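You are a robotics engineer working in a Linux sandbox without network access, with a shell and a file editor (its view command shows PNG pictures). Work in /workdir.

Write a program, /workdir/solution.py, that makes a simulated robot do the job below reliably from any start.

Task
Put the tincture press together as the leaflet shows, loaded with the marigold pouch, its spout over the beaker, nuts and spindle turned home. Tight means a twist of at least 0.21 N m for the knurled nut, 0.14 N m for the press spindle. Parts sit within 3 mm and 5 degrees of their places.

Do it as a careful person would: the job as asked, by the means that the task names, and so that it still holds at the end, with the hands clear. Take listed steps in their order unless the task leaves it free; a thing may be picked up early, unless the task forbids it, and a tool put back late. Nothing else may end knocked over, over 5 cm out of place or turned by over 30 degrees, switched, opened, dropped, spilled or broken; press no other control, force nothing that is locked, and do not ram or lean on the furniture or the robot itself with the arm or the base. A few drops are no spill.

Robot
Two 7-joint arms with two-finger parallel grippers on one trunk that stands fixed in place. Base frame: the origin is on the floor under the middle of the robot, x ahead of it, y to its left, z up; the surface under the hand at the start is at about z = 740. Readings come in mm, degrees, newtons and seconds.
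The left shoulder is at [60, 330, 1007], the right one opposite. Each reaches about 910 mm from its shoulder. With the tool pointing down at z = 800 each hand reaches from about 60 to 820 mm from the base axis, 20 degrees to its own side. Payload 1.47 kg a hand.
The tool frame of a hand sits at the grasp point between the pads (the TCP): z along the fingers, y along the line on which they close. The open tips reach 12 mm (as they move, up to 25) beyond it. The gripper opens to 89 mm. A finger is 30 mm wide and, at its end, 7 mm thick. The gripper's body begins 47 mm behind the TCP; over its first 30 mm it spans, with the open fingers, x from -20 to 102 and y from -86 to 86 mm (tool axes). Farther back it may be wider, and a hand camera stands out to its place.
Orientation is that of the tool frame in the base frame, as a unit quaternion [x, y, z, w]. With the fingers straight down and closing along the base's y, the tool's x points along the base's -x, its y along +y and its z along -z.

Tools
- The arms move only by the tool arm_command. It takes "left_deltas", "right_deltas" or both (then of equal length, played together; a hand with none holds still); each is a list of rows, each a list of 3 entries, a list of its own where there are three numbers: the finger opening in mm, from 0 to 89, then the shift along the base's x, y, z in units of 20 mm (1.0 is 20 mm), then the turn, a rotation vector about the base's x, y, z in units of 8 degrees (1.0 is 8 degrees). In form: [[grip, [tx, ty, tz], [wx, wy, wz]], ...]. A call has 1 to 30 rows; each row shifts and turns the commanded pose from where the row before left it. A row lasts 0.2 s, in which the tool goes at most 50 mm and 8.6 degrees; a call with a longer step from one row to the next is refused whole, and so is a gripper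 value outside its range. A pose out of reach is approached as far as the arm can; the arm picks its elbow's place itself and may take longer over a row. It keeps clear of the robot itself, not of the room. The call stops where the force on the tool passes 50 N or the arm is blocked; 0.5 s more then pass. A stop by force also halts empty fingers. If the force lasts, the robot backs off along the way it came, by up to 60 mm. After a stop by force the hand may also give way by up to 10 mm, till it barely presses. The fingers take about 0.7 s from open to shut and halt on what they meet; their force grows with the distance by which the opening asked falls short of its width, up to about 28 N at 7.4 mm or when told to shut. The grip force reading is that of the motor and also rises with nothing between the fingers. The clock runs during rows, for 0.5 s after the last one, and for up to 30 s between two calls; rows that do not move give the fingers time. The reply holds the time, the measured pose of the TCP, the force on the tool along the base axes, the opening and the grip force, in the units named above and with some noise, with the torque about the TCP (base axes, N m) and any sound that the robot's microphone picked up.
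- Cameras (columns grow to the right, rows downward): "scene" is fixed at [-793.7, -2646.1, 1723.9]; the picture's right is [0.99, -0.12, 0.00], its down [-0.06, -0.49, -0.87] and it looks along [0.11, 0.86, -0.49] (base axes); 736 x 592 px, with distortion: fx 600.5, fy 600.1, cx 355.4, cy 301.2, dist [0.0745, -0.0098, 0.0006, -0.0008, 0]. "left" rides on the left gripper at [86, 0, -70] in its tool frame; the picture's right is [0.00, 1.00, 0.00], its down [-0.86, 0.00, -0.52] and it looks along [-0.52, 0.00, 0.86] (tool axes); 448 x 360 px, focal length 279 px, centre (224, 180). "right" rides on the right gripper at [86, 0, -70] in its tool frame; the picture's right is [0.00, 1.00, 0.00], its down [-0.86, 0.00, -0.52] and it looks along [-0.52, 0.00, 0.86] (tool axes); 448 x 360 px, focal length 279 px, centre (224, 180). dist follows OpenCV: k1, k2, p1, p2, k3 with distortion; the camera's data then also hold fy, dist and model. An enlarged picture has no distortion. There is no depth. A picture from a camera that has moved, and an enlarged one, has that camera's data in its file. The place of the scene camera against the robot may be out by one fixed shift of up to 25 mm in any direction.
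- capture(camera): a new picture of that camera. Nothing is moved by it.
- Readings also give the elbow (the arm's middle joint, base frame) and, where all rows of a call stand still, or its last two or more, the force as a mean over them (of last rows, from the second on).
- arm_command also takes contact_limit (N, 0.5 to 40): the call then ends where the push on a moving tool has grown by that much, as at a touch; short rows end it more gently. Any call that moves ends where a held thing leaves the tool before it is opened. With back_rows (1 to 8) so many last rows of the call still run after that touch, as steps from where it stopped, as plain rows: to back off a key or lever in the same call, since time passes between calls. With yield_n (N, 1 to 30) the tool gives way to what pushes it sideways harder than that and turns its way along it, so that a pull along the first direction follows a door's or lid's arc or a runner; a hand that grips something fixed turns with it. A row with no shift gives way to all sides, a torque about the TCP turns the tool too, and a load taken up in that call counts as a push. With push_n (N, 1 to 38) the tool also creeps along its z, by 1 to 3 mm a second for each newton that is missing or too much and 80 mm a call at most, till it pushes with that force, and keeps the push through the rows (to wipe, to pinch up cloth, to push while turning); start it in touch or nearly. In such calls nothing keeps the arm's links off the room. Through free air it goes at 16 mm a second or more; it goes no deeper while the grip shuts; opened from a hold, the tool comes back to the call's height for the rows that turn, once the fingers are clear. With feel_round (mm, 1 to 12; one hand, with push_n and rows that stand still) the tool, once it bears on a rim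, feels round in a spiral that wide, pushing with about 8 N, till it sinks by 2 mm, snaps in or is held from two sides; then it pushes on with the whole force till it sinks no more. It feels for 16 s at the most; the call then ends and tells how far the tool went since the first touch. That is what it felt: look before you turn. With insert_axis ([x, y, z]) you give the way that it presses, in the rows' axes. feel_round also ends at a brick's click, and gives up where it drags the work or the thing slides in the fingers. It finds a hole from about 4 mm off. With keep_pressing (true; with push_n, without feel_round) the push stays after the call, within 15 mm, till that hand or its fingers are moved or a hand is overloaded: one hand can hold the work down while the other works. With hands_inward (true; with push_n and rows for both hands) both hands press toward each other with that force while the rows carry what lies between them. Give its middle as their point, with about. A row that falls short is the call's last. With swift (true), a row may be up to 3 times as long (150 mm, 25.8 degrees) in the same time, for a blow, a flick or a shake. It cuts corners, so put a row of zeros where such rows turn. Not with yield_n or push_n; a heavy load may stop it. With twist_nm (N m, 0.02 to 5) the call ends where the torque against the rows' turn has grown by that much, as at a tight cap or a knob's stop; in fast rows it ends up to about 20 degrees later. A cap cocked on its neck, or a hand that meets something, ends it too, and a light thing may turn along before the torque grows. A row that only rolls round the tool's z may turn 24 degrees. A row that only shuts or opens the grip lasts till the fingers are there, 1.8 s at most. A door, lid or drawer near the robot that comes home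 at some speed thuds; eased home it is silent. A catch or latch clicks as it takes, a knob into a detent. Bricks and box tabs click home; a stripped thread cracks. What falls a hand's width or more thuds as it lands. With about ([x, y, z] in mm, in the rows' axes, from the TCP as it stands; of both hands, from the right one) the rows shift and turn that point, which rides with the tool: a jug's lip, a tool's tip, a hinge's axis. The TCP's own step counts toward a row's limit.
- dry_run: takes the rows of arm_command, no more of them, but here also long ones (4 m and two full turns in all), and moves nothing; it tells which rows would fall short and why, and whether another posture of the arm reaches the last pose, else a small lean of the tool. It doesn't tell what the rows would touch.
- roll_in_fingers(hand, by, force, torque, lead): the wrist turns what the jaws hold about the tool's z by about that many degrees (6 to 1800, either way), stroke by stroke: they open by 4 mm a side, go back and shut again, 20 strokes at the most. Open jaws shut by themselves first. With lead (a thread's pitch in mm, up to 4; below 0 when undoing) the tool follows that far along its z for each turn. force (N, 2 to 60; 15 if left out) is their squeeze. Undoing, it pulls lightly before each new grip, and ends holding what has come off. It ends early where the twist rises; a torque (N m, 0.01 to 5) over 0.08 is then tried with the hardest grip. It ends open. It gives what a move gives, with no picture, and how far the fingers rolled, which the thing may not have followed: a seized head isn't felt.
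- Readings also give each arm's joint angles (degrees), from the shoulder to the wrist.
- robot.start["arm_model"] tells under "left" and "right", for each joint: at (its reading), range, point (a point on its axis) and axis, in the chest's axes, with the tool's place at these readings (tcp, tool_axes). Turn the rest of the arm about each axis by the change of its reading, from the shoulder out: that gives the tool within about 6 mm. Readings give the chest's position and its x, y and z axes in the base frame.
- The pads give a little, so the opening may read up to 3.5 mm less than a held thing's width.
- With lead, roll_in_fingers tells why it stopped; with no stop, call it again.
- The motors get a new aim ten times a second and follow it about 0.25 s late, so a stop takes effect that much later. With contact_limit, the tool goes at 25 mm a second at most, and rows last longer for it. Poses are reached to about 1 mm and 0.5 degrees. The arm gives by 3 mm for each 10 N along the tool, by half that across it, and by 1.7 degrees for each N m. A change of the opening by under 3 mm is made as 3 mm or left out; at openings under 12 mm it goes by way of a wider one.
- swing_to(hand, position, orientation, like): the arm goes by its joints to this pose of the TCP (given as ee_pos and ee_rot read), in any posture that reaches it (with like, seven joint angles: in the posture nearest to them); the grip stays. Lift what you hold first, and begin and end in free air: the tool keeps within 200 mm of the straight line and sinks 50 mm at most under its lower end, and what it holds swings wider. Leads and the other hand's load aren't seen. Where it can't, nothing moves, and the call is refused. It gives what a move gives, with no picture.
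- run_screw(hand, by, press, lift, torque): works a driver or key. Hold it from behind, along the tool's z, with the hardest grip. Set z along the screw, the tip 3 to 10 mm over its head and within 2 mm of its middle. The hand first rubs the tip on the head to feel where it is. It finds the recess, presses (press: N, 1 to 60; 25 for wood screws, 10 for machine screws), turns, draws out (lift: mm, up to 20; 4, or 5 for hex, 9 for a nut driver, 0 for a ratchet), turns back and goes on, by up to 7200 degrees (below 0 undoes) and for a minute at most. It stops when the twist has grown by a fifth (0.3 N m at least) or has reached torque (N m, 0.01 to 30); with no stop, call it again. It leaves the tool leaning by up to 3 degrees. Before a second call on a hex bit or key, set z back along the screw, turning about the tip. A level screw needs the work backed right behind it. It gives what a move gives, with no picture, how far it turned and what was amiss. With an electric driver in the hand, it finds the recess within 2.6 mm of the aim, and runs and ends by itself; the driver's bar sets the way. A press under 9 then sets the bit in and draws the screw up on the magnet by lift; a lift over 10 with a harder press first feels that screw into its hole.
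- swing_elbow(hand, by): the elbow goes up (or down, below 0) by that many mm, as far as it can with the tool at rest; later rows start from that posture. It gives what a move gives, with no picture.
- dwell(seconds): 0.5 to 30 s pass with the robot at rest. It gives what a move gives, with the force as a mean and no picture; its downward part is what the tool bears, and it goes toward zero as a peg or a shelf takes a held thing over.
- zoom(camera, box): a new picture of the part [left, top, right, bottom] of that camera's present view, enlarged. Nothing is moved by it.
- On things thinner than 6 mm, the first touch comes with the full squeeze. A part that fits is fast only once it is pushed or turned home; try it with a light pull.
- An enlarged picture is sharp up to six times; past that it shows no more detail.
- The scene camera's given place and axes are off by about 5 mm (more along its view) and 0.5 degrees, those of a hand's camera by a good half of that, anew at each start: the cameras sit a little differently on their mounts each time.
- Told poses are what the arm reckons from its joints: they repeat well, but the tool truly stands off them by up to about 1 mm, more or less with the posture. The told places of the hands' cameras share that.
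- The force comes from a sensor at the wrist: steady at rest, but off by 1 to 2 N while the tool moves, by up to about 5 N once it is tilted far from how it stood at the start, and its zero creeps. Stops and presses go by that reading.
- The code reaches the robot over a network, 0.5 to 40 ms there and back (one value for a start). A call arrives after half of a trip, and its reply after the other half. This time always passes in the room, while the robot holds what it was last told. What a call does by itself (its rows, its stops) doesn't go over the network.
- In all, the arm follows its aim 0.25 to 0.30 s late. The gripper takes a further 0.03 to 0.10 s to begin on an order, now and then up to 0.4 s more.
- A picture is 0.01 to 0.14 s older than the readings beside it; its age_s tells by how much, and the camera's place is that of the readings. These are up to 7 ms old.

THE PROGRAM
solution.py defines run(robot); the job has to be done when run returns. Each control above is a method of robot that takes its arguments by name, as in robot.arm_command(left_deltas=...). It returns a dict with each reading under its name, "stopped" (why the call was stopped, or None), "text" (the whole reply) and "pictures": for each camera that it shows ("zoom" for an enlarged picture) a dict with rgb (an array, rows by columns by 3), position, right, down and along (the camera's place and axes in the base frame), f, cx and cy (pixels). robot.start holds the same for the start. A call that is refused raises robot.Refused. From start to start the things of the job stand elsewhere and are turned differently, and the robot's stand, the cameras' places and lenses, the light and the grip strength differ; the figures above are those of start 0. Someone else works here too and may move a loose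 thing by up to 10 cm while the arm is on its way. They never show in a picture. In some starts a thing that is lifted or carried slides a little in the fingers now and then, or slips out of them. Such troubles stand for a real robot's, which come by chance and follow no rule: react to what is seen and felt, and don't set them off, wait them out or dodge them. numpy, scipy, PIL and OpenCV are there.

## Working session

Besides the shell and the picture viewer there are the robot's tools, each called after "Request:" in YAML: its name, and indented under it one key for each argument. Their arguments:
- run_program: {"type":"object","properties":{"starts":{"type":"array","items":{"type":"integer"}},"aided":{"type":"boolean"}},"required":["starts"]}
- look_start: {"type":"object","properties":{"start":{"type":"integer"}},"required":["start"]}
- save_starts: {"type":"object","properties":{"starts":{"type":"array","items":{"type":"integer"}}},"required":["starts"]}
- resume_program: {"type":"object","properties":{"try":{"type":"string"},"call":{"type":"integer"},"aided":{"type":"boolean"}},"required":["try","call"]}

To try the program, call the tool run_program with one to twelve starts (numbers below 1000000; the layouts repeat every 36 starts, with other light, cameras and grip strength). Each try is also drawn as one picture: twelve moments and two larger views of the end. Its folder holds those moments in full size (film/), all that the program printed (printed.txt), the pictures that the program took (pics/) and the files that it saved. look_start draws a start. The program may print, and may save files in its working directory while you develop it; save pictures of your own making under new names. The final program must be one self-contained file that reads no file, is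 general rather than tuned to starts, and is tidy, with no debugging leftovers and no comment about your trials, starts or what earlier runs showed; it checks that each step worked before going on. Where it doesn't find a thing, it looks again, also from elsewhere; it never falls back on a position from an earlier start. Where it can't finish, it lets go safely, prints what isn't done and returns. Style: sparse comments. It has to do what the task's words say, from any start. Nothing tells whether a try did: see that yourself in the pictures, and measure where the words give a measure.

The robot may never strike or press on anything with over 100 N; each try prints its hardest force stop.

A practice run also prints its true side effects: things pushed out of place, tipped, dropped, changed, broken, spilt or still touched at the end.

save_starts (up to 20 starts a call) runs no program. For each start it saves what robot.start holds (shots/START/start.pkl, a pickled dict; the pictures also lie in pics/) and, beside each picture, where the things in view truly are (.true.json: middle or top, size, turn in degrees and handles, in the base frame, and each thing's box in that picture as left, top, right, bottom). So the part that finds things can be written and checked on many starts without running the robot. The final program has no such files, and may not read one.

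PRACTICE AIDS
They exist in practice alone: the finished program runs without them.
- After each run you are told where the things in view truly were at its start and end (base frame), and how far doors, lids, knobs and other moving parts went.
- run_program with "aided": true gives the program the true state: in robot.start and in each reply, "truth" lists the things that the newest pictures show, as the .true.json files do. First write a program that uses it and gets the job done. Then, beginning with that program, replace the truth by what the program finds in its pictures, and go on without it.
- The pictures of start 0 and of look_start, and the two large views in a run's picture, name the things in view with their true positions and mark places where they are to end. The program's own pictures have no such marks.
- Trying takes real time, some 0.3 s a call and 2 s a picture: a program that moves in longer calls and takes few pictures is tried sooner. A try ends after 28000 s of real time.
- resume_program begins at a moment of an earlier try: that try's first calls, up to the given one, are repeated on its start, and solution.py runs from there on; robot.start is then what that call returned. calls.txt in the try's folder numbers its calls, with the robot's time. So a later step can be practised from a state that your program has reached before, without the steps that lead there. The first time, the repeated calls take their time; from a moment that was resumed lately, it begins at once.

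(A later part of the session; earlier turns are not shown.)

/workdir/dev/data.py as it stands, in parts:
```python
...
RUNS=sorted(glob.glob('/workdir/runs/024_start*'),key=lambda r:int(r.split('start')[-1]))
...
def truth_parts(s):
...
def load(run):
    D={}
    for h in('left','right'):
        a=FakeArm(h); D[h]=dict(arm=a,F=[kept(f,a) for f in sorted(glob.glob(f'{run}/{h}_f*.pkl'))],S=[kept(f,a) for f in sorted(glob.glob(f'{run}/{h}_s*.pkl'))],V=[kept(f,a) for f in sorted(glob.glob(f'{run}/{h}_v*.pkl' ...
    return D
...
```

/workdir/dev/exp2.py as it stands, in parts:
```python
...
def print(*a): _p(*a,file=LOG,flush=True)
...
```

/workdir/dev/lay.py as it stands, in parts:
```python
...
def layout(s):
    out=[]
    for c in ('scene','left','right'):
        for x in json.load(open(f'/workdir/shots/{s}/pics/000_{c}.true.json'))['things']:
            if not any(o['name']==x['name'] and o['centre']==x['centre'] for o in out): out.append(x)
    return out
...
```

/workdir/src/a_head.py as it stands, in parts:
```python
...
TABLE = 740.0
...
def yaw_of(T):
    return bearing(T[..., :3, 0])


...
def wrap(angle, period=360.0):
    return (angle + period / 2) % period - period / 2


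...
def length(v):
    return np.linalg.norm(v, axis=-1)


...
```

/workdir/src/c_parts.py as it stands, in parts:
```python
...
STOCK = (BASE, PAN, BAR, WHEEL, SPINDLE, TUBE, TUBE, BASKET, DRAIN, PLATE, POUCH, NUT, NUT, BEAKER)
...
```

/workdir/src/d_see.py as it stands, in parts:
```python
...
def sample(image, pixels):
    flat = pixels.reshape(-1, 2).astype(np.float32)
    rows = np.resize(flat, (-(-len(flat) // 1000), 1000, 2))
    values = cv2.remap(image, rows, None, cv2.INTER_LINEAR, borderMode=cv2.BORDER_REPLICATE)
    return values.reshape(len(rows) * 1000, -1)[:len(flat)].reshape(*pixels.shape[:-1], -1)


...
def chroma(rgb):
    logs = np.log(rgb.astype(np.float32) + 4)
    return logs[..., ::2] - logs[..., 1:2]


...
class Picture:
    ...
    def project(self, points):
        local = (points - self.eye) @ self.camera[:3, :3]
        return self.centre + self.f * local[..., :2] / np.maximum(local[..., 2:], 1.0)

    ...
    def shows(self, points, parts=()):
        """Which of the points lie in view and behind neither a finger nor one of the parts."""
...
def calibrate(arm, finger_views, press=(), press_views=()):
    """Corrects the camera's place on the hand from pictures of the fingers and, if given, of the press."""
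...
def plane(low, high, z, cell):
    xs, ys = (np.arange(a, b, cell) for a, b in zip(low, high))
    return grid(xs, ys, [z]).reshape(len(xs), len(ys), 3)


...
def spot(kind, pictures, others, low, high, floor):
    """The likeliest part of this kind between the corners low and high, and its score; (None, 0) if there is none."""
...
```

```bash
cd /workdir && cat dev/hook.py dev/lib.py dev/data.py dev/build.sh dev/collect.py
```

```text
# ---- development hooks
import pickle as _pk, time as _tm
_LOG = open('log.txt', 'w'); _T0 = _tm.time(); _CLOCK = [0.0]; _N = [0]
np.set_printoptions(suppress=True, precision=2, linewidth=200)
def log(*a):
    print(f'[{_N[0]} {_CLOCK[0]:.0f}s rt{_tm.time() - _T0:.0f}]', *[round(float(x), 2) if isinstance(x, (float, np.floating)) else x for x in a], file=_LOG, flush=True)
class Spy:
    def __init__(s, robot): s.robot = robot; s.start = robot.start; s.Refused = robot.Refused; s.truth = robot.start.get('truth'); s.last = robot.start
    def __getattr__(s, name):
        def call(**kw):
            r = getattr(s.robot, name)(**kw); _N[0] += 1
            if 'clock' in r: _CLOCK[0] = r['clock']
            if r.get('truth'): s.truth = r['truth']
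            if 'left_elbow' in r: s.last = r
            if 'out of reach' in r['text']: log('REACH', [l for l in r['text'].split('\n') if 'out of reach' in l])
            if r.get('stopped') and 'as much as was asked' not in r['stopped']: log('STOP', r['stopped'][:110])
            for l in r['text'].split('\n'):
                if 'sound' in l or 'heard' in l or 'microphone' in l: log('SOUND', l)
            return r
        return call
def keep(p, tag, extra=None):
    _pk.dump(dict(png=cv2.imencode('.png', p.rgb)[1], f=p.f, centre=p.centre, told=p.told, tool=p.tool, gap=p.gap0, hand=p.arm.hand,
                  mount=p.arm.mount, camera=p.arm.camera, extra=extra, tint=p.arm.table_tint), open(f'{tag}.pkl', 'wb'))
_pinit = Picture.__init__
def _pi(s, data, arm): _pinit(s, data, arm); s.gap0 = arm.gap
Picture.__init__ = _pi
import glob,pickle,sys
sys.path.insert(0,'/workdir/dev')
for _f in sorted(glob.glob('/workdir/src/*.py')): exec(compile(open(_f).read(),_f,'exec'))
from rect import tile
np.set_printoptions(suppress=True,precision=2,linewidth=170)
def loadpic(f,mount=None):
    d=pickle.load(open(f,'rb')); T=np.eye(4); T[:3,:3]=Rotation.from_quat(d['ee_rot']).as_matrix(); T[:3,3]=d['ee_pos']
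    return Picture(d,T,d['gap'],mount)
def overlay(pic,pts,col=(0,255,255),up=2,im=None,gamma=0.7):
    if im is None: im=cv2.resize((255*(pic.rgb/255.)**gamma).astype(np.uint8),None,fx=up,fy=up,interpolation=cv2.INTER_CUBIC)
    for u,v in pic.project(pts): cv2.circle(im,(int(((u+.5)*up-.5)*8),int(((v+.5)*up-.5)*8)),8,col,-1,cv2.LINE_AA,3)
    return im
def loadmosaic(f,mount=None):
    d=pickle.load(open(f,'rb')); T=np.eye(4); T[:3,:3]=Rotation.from_quat(d['ee_rot']).as_matrix(); T[:3,3]=d['ee_pos']
    d['rgb']=np.vstack([np.hstack([cv2.imdecode(t['rgb'],1) for t in r]) for r in d['tiles']])
    return Picture(d,T,d['gap'],mount)
class FakeArm:
    def __init__(s,hand='left'): s.hand=hand; s.mount=np.eye(4); s.table_tint=np.zeros(2); s.tool=np.eye(4); s.gap=89
def kept(f,arm=None):
    d=pickle.load(open(f,'rb'))
    if arm is None: arm=FakeArm(d['hand']); arm.mount=d['mount']; arm.table_tint=d['tint']
    arm.camera=inverse(d['tool'])@d['told']; arm.gap=d['gap']; t=d['told']
    p=Picture(dict(rgb=cv2.imdecode(d['png'],1),f=d['f'],cx=d['centre'][0]+.5,cy=d['centre'][1]+.5,right=t[:3,0],down=t[:3,1],along=t[:3,2],position=t[:3,3]),arm)
    p.gap0=d['gap']; p.extra=d.get('extra'); return p
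from lib import *
from lay import layout
import time
RUNS=sorted(glob.glob('/workdir/runs/024_start*'),key=lambda r:int(r.split('start')[-1]))
NAME={'small beaker':'beaker'}
def truth_parts(s):
    out=[]; L=layout(s%36); K={k.name:k for k in STOCK}
    for t in L:
        k=K.get(NAME.get(t['name'],t['name']))
        if not k or k is BASE: continue
        at=np.array([*t['centre'][:2],t['foot_top_z'][0]]); yaw=t['yaw']
        if k is PAN: yaw+=90; at=at+10.3*heading(yaw)
        if k is BAR: yaw+=90
        out.append(Part(k,pose(at,yaw*UP)))
        if k is SPINDLE: out.append(Part(BASE,pose((at[0]-30,at[1]+300,740))))
    return out
def rods_of(base): return [Part(ROD,base.place@pose((*at,0)),True) for at in RODS]
def load(run):
    D={}
    for h in('left','right'):
        a=FakeArm(h); D[h]=dict(arm=a,F=[kept(f,a) for f in sorted(glob.glob(f'{run}/{h}_f*.pkl'))],S=[kept(f,a) for f in sorted(glob.glob(f'{run}/{h}_s*.pkl'))],V=[kept(f,a) for f in sorted(glob.glob(f'{run}/{h}_v*.pkl'))])
    return D
def vec(T): return np.r_[T[:3,3],Rotation.from_matrix(T[:3,:3]).as_rotvec(degrees=True)]
#!/bin/bash
# build.sh FILE...: sources + hooks + given dev files; build.sh final: tidy program
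cd /workdir
if [ "$1" = final ]; then cat src/*.py | grep -v '# DEV$' > solution.py
else cat src/*.py dev/hook.py "$@" > solution.py; fi
python -m py_compile solution.py && wc -l solution.py
def run(robot):
    robot = Spy(robot)
    arms = [Arm(robot, h) for h in ('left', 'right')]
    for arm in arms:
        arm.play([raised(arm.aim, max(0, 1100 - arm.aim[2, 3]))])
        arm.swing(tool_pose((410, 390 * arm.side, 1130), 0, 31))
    axis = None
    for arm in arms:
        for g in (15, 45, 89):
            arm.grip(g)
            for k, box in enumerate([[0, 206, 192, 360], [256, 206, 448, 360]] if g == 89 else [[114, 183, 334, 360]]):
                keep(arm.zoom(box), f'{arm.hand}_f{g}{k}')
        for k, (x, y) in enumerate(((410, 390), (690, 390), (690, 130), (410, 130))):
            arm.play([tool_pose((x, y * arm.side, 1130), 0, 31)] * 2); keep(arm.overview(), f'{arm.hand}_s{k}')
            log(arm.hand, arm.tool[:3, 3], robot.last[arm.hand + '_joint angles'], robot.last[arm.hand + '_elbow'], arm.posture(arm.tool[None]))
            for t in robot.truth or []:
                if t['name'] == 'press spindle': axis = np.array([t['centre'][0] - 30, t['centre'][1] + 300, 740.])
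                if t['name'] == 'press base' and axis is None: axis = np.array([t['centre'][0] + 32, t['centre'][1], 740.])
        out = bearing(axis - arm.shoulder)
        for k, rel in enumerate((-60, 60, 0)):
            for back in range(0, 200, 10):
                T = tool_pose(axis * (1, 1, 0) + 1120 * UP - 38 * heading(out + rel) - (20 + back) * heading(out), out + rel, 31)
                if arm.posture(T[None])[0][0] > 5: break
            a, b = tool_angles(arm.aim), tool_angles(T)
            arm.play([tool_pose(arm.aim[:3, 3] + s * (T[:3, 3] - arm.aim[:3, 3]), *(a + s * (b - a))) for s in np.r_[np.linspace(0, 1, 16)[1:], 1]])
            log(arm.hand, back, arm.tool[:3, 3], robot.last[arm.hand + '_joint angles'], robot.last[arm.hand + '_elbow'], arm.posture(arm.tool[None]))
            keep(arm.close_up(axis + grid((-120, 56), (-104, 104), [14])), f'{arm.hand}_v{k}0')
            for j, (x, y) in enumerate(RODS):
                keep(arm.close_up(axis + grid((-12, 12), (y - 12, y + 12), (170, 212))), f'{arm.hand}_v{k}{j + 1}')
        arm.play([tool_pose((330, 420 * arm.side, 1130), 0, 20)])
    for rows in ([[89, [0, 0, -1], [0, 0, 0]]], [[89, [5, 0, -1], [0, 0, 0]], [89, [25, 0, -1], [0, 0, 0]]]):
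        r = robot.dry_run(left_deltas=rows); log({k: v for k, v in r.items() if k not in ('truth', 'pictures')})
    log('done')
```

View /workdir/start0/pics/000_scene.png

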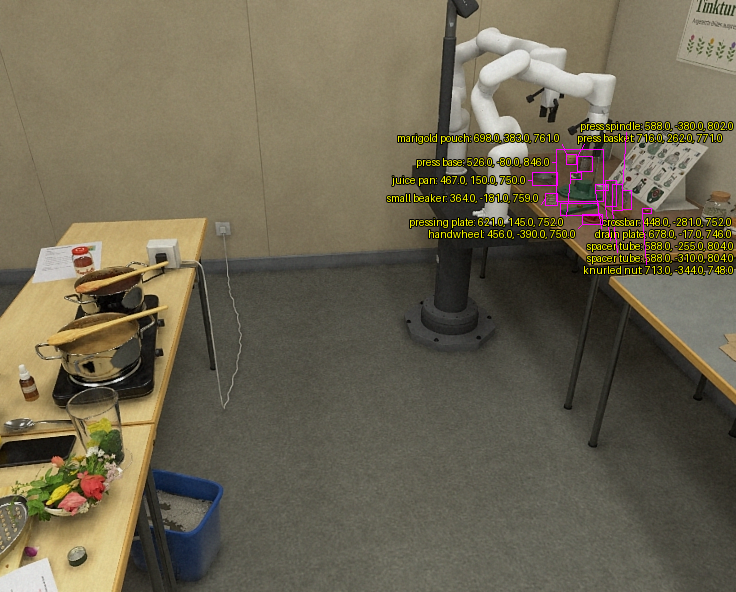

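```bash
cd /workdir && cat dev/lay.py dev/rect.py && ls runs runs/024_start8 && python - <<'E'
import sys; sys.path.insert(0,'dev')
from data import *
for t in layout(8): print(t)
D=load(RUNS[0])
ims=[cv2.cvtColor(p.rgb,cv2.COLOR_RGB2BGR) for h in D for p in D[h]['S']]
print(ims[0].shape)
cv2.imwrite('/tmp/a.png',np.vstack([np.hstack([ims[0],ims[3]]),np.hstack([ims[7],ims[4]])]))
E
```

```text
import json,pickle,numpy as np
def layout(s):
    out=[]
    for c in ('scene','left','right'):
        for x in json.load(open(f'/workdir/shots/{s}/pics/000_{c}.true.json'))['things']:
            if not any(o['name']==x['name'] and o['centre']==x['centre'] for o in out): out.append(x)
    return out
if __name__=='__main__':
    import collections
    A=collections.defaultdict(list)
    for s in range(36):
        L=layout(s)
        sp=[x for x in L if x['name']=='press spindle'][0]['centre']
        ax=np.array([sp[0]-38,sp[1]+300])
        line=f'{s:2d} ax {ax} '
        for x in L:
            A[x['name']].append(list(x['centre'][:2])+list(np.array(x['centre'][:2])-ax)+[np.hypot(x['centre'][0]-60,x['centre'][1]-330),np.hypot(x['centre'][0]-60,x['centre'][1]+330),x['yaw']])
            if x['name'] not in('spacer tube','press spindle'): line+=f"{x['name'].split()[-1][:4] if 'plate' not in x['name'] else x['name'][:5]}({x['centre'][0]:.0f},{x['centre'][1]:.0f}) "
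            if x['name']=='leaflet': line+=str(x['yaw'])+str(x['size'])
        print(line)
    for k,v in A.items():
        v=np.array(v); print(k,len(v),v.min(0).round(),v.max(0).round(), np.minimum(v[:,4],v[:,5]).max().round())
import pickle,numpy as np,cv2
def load(f): return pickle.load(open(f,'rb'))
def proj(pic,P):
    d=P-pic['position']; z=d@pic['along']
    return np.stack([pic['cx']+pic['f']*(d@pic['right'])/z,pic['cy']+pic['f']*(d@pic['down'])/z],-1)
def rect(pic,O,U,V,ur,vr,ppm,grid=10,label=''):
    O,U,V=map(lambda a:np.array(a,float),(O,U,V))
    us=np.arange(ur[0],ur[1],1/ppm); vs=np.arange(vr[1],vr[0],-1/ppm)
    P=O+us[None,:,None]*U+vs[:,None,None]*V
    uv=(proj(pic,P)-0.5).astype(np.float32)
    im=cv2.remap(pic['rgb'],uv[...,0],uv[...,1],cv2.INTER_CUBIC)
    ov=im.copy()
    for u in np.arange(np.ceil(ur[0]/grid)*grid,ur[1],grid):
        x=int(round((u-ur[0])*ppm)); cv2.line(ov,(x,0),(x,im.shape[0]),(0,255,255),1); cv2.putText(im,f'{u:g}',(x+1,10),0,0.35,(255,255,0),1)
    for v in np.arange(np.ceil(vr[0]/grid)*grid,vr[1],grid):
        y=int(round((vr[1]-v)*ppm)); cv2.line(ov,(0,y),(im.shape[1],y),(0,255,255),1); cv2.putText(im,f'{v:g}',(1,y-1),0,0.35,(255,255,0),1)
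    im=cv2.addWeighted(im,0.75,ov,0.25,0)
    cv2.putText(im,label,(30,im.shape[0]-5),0,0.5,(255,255,255),1)
    return im
def tile(ims,out,W=1800):
    rows=[[]];w=0
    for im in ims:
        if w+im.shape[1]>W: rows.append([]); w=0
        rows[-1].append(im); w+=im.shape[1]+4
    H=sum(max(i.shape[0] for i in r)+4 for r in rows)
    C=np.zeros((H,W,3),np.uint8); y=0
    for r in rows:
        x=0
        for im in r: C[y:y+im.shape[0],x:x+im.shape[1]]=im; x+=im.shape[1]+4
        y+=max(i.shape[0] for i in r)+4
    cv2.imwrite(out,C[...,::-1])
runs:
002_start1
005_start0
006_start0
007_start0
008_start0
009_start0
010_start0
011_start0
012_start0
013_start15
013_start24
013_start28
013_start4
014_start4
015_start4
016_start4
017_start4
018_start4
019_start4
020_start4
021_start0
021_start1
021_start2
021_start3
021_start4
021_start5
022_start7
023_start7
024_start11
024_start12
024_start17
024_start20
024_start23
024_start24
024_start26
024_start31
024_start32
024_start33
024_start34
024_start8

runs/024_start8:
calls.txt
film
film.png
left_f150.pkl
left_f450.pkl
left_f890.pkl
left_f891.pkl
left_s0.pkl
left_s1.pkl
left_s2.pkl
left_s3.pkl
left_v00.pkl
left_v01.pkl
left_v02.pkl
left_v10.pkl
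left_v11.pkl
left_v12.pkl
left_v20.pkl
left_v21.pkl
left_v22.pkl
log.txt
pics
printed.txt
right_f150.pkl
right_f450.pkl
right_f890.pkl
right_f891.pkl
right_s0.pkl
right_s1.pkl
right_s2.pkl
right_s3.pkl
right_v00.pkl
right_v01.pkl
right_v02.pkl
right_v10.pkl
right_v11.pkl
right_v12.pkl
right_v20.pkl
right_v21.pkl
right_v22.pkl
solution.py
{'name': 'small beaker', 'centre': [620.0, -76.0, 759.0], 'size': [42.0, 42.0, 38.0], 'yaw': 1.0, 'tilt': 0, 'foot_top_z': [740.0, 778.0], 'box': [565, 172, 576, 184]}
{'name': 'juice pan', 'centre': [682.0, 520.0, 750.0], 'size': [168.0, 125.0, 20.0], 'yaw': -12.0, 'tilt': 0, 'foot_top_z': [740.0, 760.0], 'box': [493, 142, 519, 152]}
{'name': 'drain plate', 'centre': [667.0, 274.0, 746.0], 'size': [52.0, 52.0, 12.0], 'yaw': -111.0, 'tilt': 0, 'foot_top_z': [740.0, 752.0], 'box': [528, 157, 541, 162]}
{'name': 'press basket', 'centre': [671.0, 367.0, 771.0], 'size': [58.0, 58.0, 62.0], 'yaw': 69.0, 'tilt': 0, 'foot_top_z': [740.0, 802.0], 'box': [517, 142, 532, 158]}
{'name': 'marigold pouch', 'centre': [465.0, 444.0, 761.0], 'size': [50.0, 48.0, 42.0], 'yaw': -83.0, 'tilt': 0, 'foot_top_z': [740.0, 782.0]}
{'name': 'pressing plate', 'centre': [540.0, 269.0, 752.0], 'size': [52.0, 52.0, 24.0], 'yaw': 80.0, 'tilt': 0, 'foot_top_z': [740.0, 764.0], 'box': [503, 158, 515, 166]}
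{'name': 'spacer tube', 'centre': [688.0, -55.0, 804.0], 'size': [18.0, 18.0, 112.0], 'yaw': -90.0, 'tilt': 0, 'foot_top_z': [748.0, 860.0], 'box': [580, 150, 588, 178]}
{'name': 'spacer tube', 'centre': [688.0, -110.0, 804.0], 'size': [18.0, 18.0, 112.0], 'yaw': -90.0, 'tilt': 0, 'foot_top_z': [748.0, 860.0], 'box': [587, 153, 597, 183]}
{'name': 'crossbar', 'centre': [746.0, -281.0, 752.0], 'size': [176.0, 28.0, 24.0], 'yaw': 10.0, 'tilt': 0, 'foot_top_z': [740.0, 764.0], 'box': [610, 185, 650, 198]}
{'name': 'handwheel', 'centre': [504.0, -128.0, 750.0], 'size': [78.0, 78.0, 20.0], 'yaw': -49.0, 'tilt': 0, 'foot_top_z': [740.0, 760.0], 'box': [541, 184, 562, 192]}
{'name': 'knurled nut', 'centre': [480.0, 17.0, 748.0], 'size': [28.0, 28.0, 16.0], 'yaw': 98.0, 'tilt': 0, 'foot_top_z': [740.0, 756.0], 'box': [523, 175, 531, 181]}
{'name': 'knurled nut', 'centre': [490.0, 160.0, 748.0], 'size': [28.0, 28.0, 16.0], 'yaw': 29.0, 'tilt': 0, 'foot_top_z': [740.0, 756.0], 'box': [508, 166, 515, 172]}
{'name': 'press spindle', 'centre': [688.0, -180.0, 802.0], 'size': [28.0, 28.0, 116.0], 'yaw': -90.0, 'tilt': 0, 'foot_top_z': [744.0, 860.0], 'box': [600, 157, 608, 179]}
{'name': 'press base', 'centre': [626.0, 120.0, 846.0], 'size': [196.0, 164.0, 211.0], 'yaw': -90.0, 'tilt': 0, 'foot_top_z': [740.0, 951.0], 'box': [524, 116, 574, 176]}
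(720, 896, 3)
```

View /tmp/a.png

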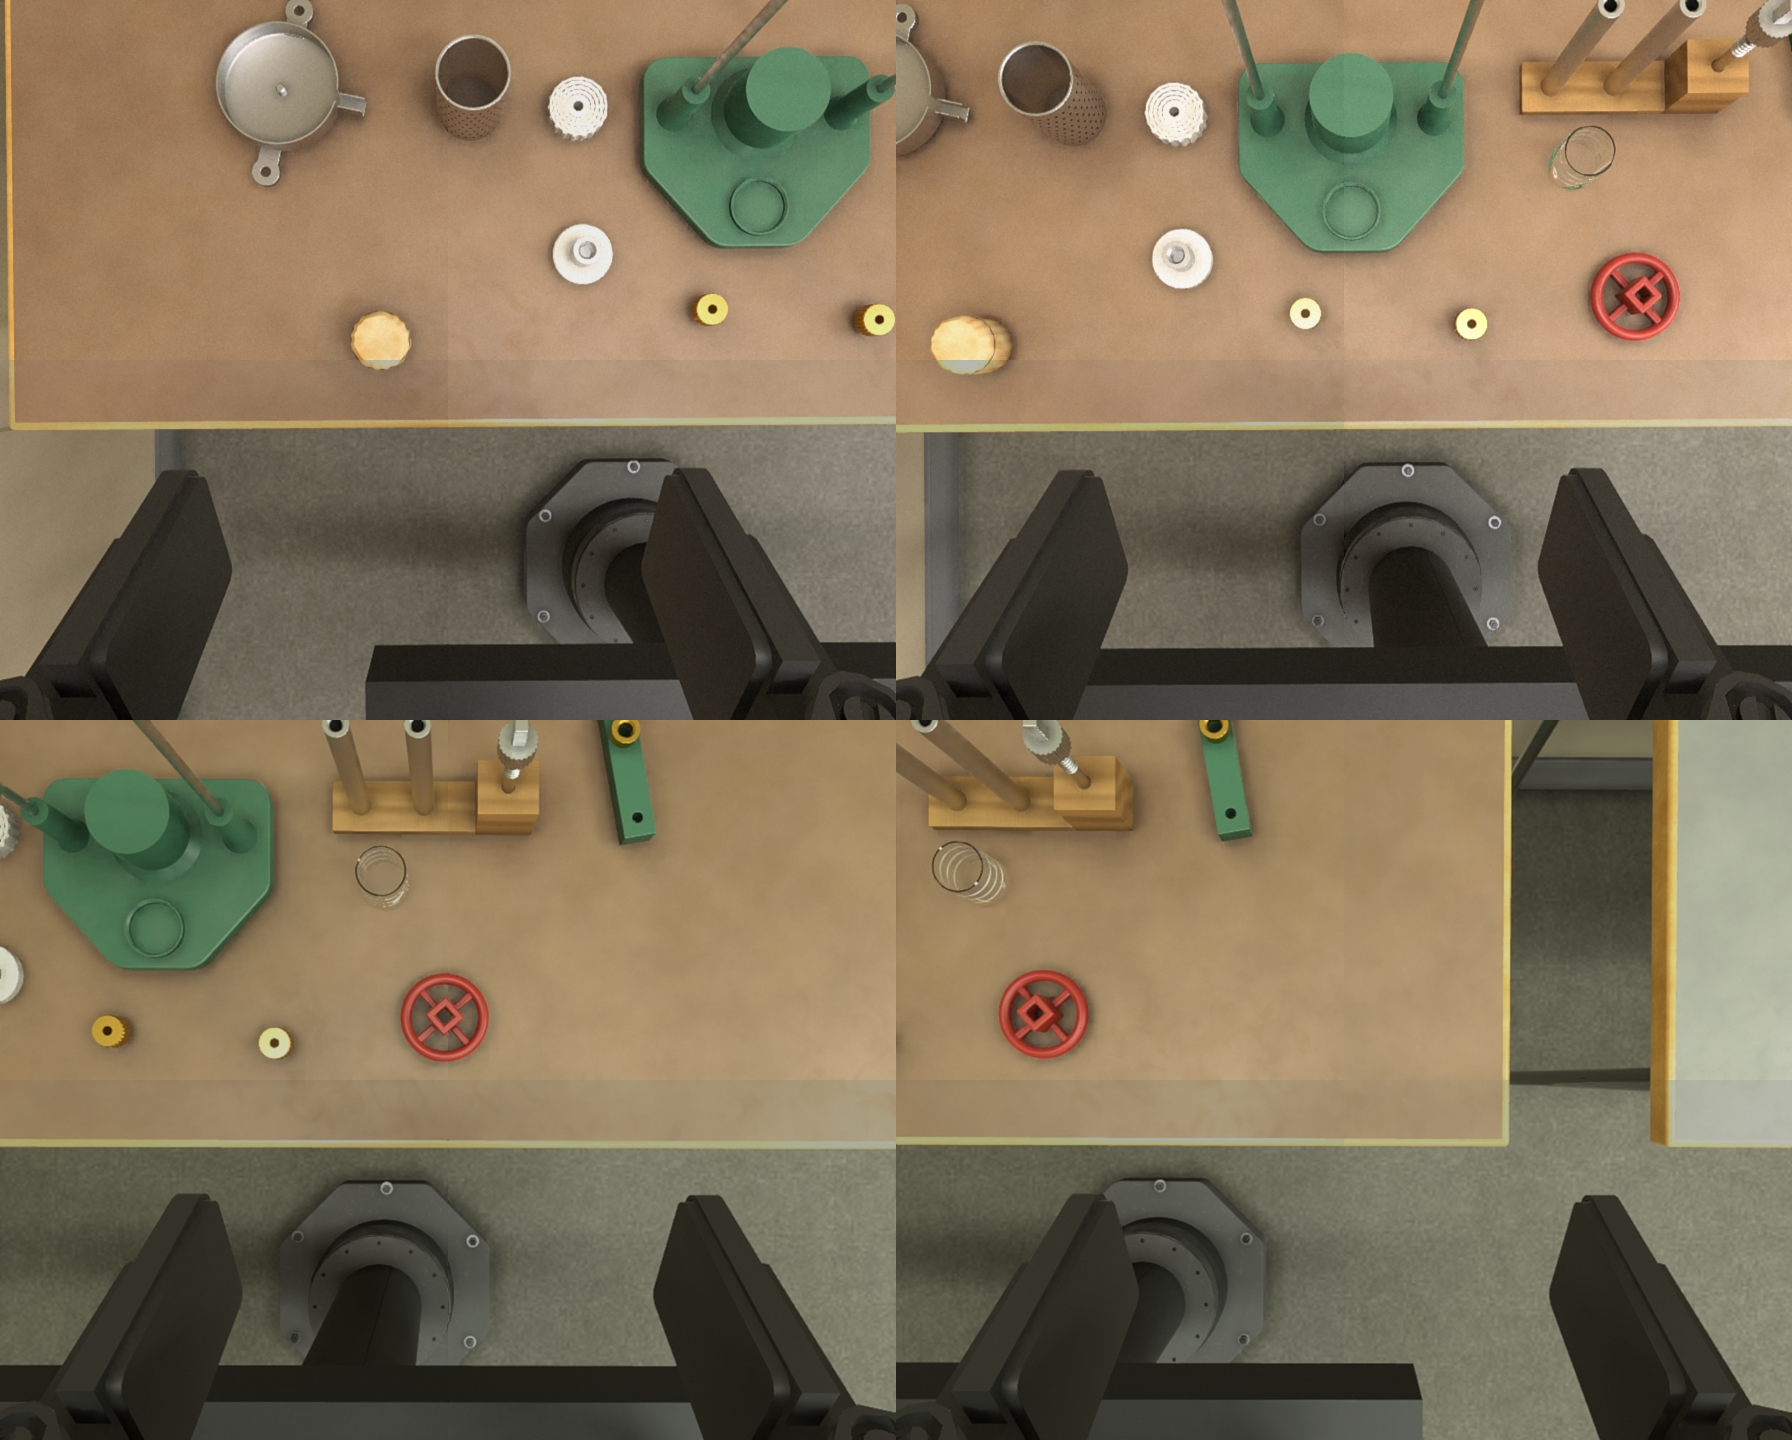

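```bash
cd /workdir && cat > dev/t2.py <<'E'
from data import *
M=pickle.load(open('/workdir/dev/m24.pkl','rb'))
def prep(run,fingers_only=True):
    s=int(run.split('start')[-1]); D=load(run)
    for h in D:
        a=D[h]['arm']
        if fingers_only: calibrate(a,D[h]['F'])
        else: a.mount=M[s,h][0]
        pts=plane((480,-300),(700,300),TABLE,8).reshape(-1,3)
        vals=[chroma(sample(p.rgb,p.project(pts[p.shows(pts)]))) for p in D[h]['S'] if p.shows(pts).any()]
        a.table_tint=np.median(np.vstack(vals),0)
    return s,D
if __name__=='__main__':
  for run in RUNS[int(sys.argv[1]):int(sys.argv[2])]:
    s,D=prep(run); pics=D['left']['S']+D['right']['S']; truth=truth_parts(s); found=[]; t0=time.process_time(); line=f'{s}: '
    for kind in STOCK:
        part,score=spot(kind,pics,found,(180,-620),(980,640),TABLE+kind.stand)
        if part is None: line+=f'{kind.name[-5:]} NONE '; continue
        found.append(part); c=[t for t in truth if t.kind is kind]
        t=min(c,key=lambda t:length(t.at-part.at)) if c else None
        line+=f'{kind.name[-5:]} {score:.2f}/'+(f'{length(t.at-part.at):.1f}' if t else '?')+(f'/{wrap(yaw_of(t.place)-yaw_of(part.place),kind.period):.0f}' if t and kind.period else '')+' '
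    print(line,f'cpu {time.process_time()-t0:.1f}',flush=True)
E
cd dev && python t2.py 0 12; python - <<'E'
from data import *
D=load(RUNS[0])
ims=[cv2.cvtColor(p.rgb,cv2.COLOR_RGB2BGR) for h in D for p in D[h]['S']]
cv2.imwrite('/tmp/a.png',np.vstack([np.hstack([ims[1],ims[2]]),np.hstack([ims[6],ims[5]])]))
E
```

```text
8:  base 0.65/0.1/0 e pan 0.80/0.8/-0 ssbar 0.85/0.4/-0 wheel 0.74/1.1/-1 indle 0.54/0.5/6  tube 0.80/0.8  tube 0.68/0.2 asket 0.81/0.6 plate 0.47/125.6 plate 0.34/120.6 pouch 0.65/2.3 d nut 0.60/0.2 d nut NONE eaker 0.59/0.1  cpu 19.3
11:  base 0.59/0.8/-0 e pan 0.77/1.1/-0 ssbar 0.80/2.6/-0 wheel 0.73/2.5/-0 indle 0.58/2.6/-6  tube 0.82/2.2  tube 0.78/2.2 asket 0.84/1.0 plate 0.62/314.7 plate 0.43/318.0 pouch 0.64/1.0 d nut 0.83/3.1 d nut 0.60/2.5 eaker 0.75/1.9  cpu 19.8
12:  base 0.68/2.1/0 e pan 0.83/3.6/-0 ssbar 0.60/2.4/0 wheel 0.72/2.5/-0 indle 0.54/2.8/-0  tube 0.77/2.8  tube 0.73/2.9 asket 0.82/2.0 plate 0.48/409.0 plate 0.39/262.5 pouch 0.65/1.6 d nut 0.75/3.3 d nut 0.08/517.4 eaker 0.68/2.4  cpu 18.6
17:  base 0.60/2.7/0 e pan 0.85/1.9/-0 ssbar 0.78/0.8/-0 wheel 0.73/0.9/1 indle 0.47/0.3/6  tube 0.72/0.6  tube 0.72/1.3 asket 0.83/3.0 plate 0.51/228.8 plate 0.67/3.1 pouch 0.62/3.3 d nut 0.64/0.3 d nut NONE eaker 0.49/4.1  cpu 19.1
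20:  base 0.67/1.0/0 e pan 0.80/1.9/0 ssbar 0.54/0.9/-0 wheel 0.58/4.8/2 indle 0.53/0.7/0  tube 0.75/0.9  tube 0.71/1.0 asket 0.82/2.0 plate 0.50/290.6 plate 0.57/289.1 pouch 0.65/1.8 d nut 0.73/1.1 d nut 0.72/0.9 eaker 0.62/1.1  cpu 19.3
23:  base 0.66/2.7/0 e pan 0.83/2.9/0 ssbar 0.73/3.1/0 wheel 0.73/3.0/0 indle 0.56/2.3/-3  tube 0.80/2.9  tube 0.73/2.5 asket 0.86/2.8 plate 0.63/438.7 plate 0.52/441.3 pouch 0.68/1.7 d nut 0.83/2.6 d nut 0.83/2.8 eaker 0.61/2.7  cpu 18.6
24:  base 0.66/0.7/0 e pan 0.83/1.4/0 ssbar 0.59/0.9/0 wheel 0.70/0.7/1 indle 0.56/1.5/3  tube 0.69/1.4  tube 0.69/1.5 asket 0.85/1.5 plate 0.54/135.1 plate 0.51/135.0 pouch 0.71/1.6 d nut 0.74/2.2 d nut 0.56/0.6 eaker 0.61/1.5  cpu 18.4
26:  base 0.62/3.5/0 e pan 0.62/4.5/-1 ssbar 0.78/3.5/0 wheel 0.71/3.1/-0 indle 0.52/3.1/-0  tube 0.75/3.7  tube 0.74/3.5 asket 0.85/1.6 plate 0.52/153.2 plate 0.49/150.4 pouch 0.71/1.8 d nut 0.76/3.2 d nut 0.69/3.4 eaker 0.60/2.7  cpu 18.0
31:  base 0.68/3.4/0 e pan 0.79/2.7/0 ssbar 0.86/3.9/1 wheel 0.73/2.3/-0 indle 0.63/2.8/3  tube 0.78/3.1  tube 0.69/3.1 asket 0.84/2.8 plate 0.50/513.2 plate 0.73/3.1 pouch 0.67/3.6 d nut 0.83/2.6 d nut 0.01/114.5 eaker 0.65/2.6  cpu 18.9
32:  base 0.61/2.0/0 e pan 0.79/4.3/0 ssbar 0.82/1.1/-0 wheel 0.69/1.5/0 indle 0.54/2.1/-3  tube 0.70/1.8  tube 0.69/1.8 asket 0.87/3.0 plate 0.52/209.0 plate 0.37/751.5 pouch 0.55/4.0 d nut 0.83/1.9 d nut 0.06/312.7 eaker 0.56/1.3  cpu 19.1
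33:  base 0.64/1.6/0 e pan 0.83/0.7/-0 ssbar 0.71/1.7/0 wheel 0.71/0.8/2 indle 0.49/1.5/-0  tube 0.70/1.0  tube 0.66/1.4 asket 0.85/1.5 plate 0.48/319.6 plate 0.54/320.9 pouch 0.66/1.8 d nut 0.81/1.5 d nut 0.78/2.1 eaker 0.64/0.5  cpu 19.8
34:  base 0.68/1.4/0 e pan 0.83/2.0/-0 ssbar 0.82/3.8/-0 wheel 0.74/3.6/0 indle 0.63/3.5/-0  tube 0.75/3.4  tube 0.72/1.2 asket 0.84/0.7 plate 0.48/173.2 plate 0.71/0.8 pouch 0.65/1.5 d nut 0.79/3.9 d nut NONE eaker 0.57/1.4  cpu 19.0
```

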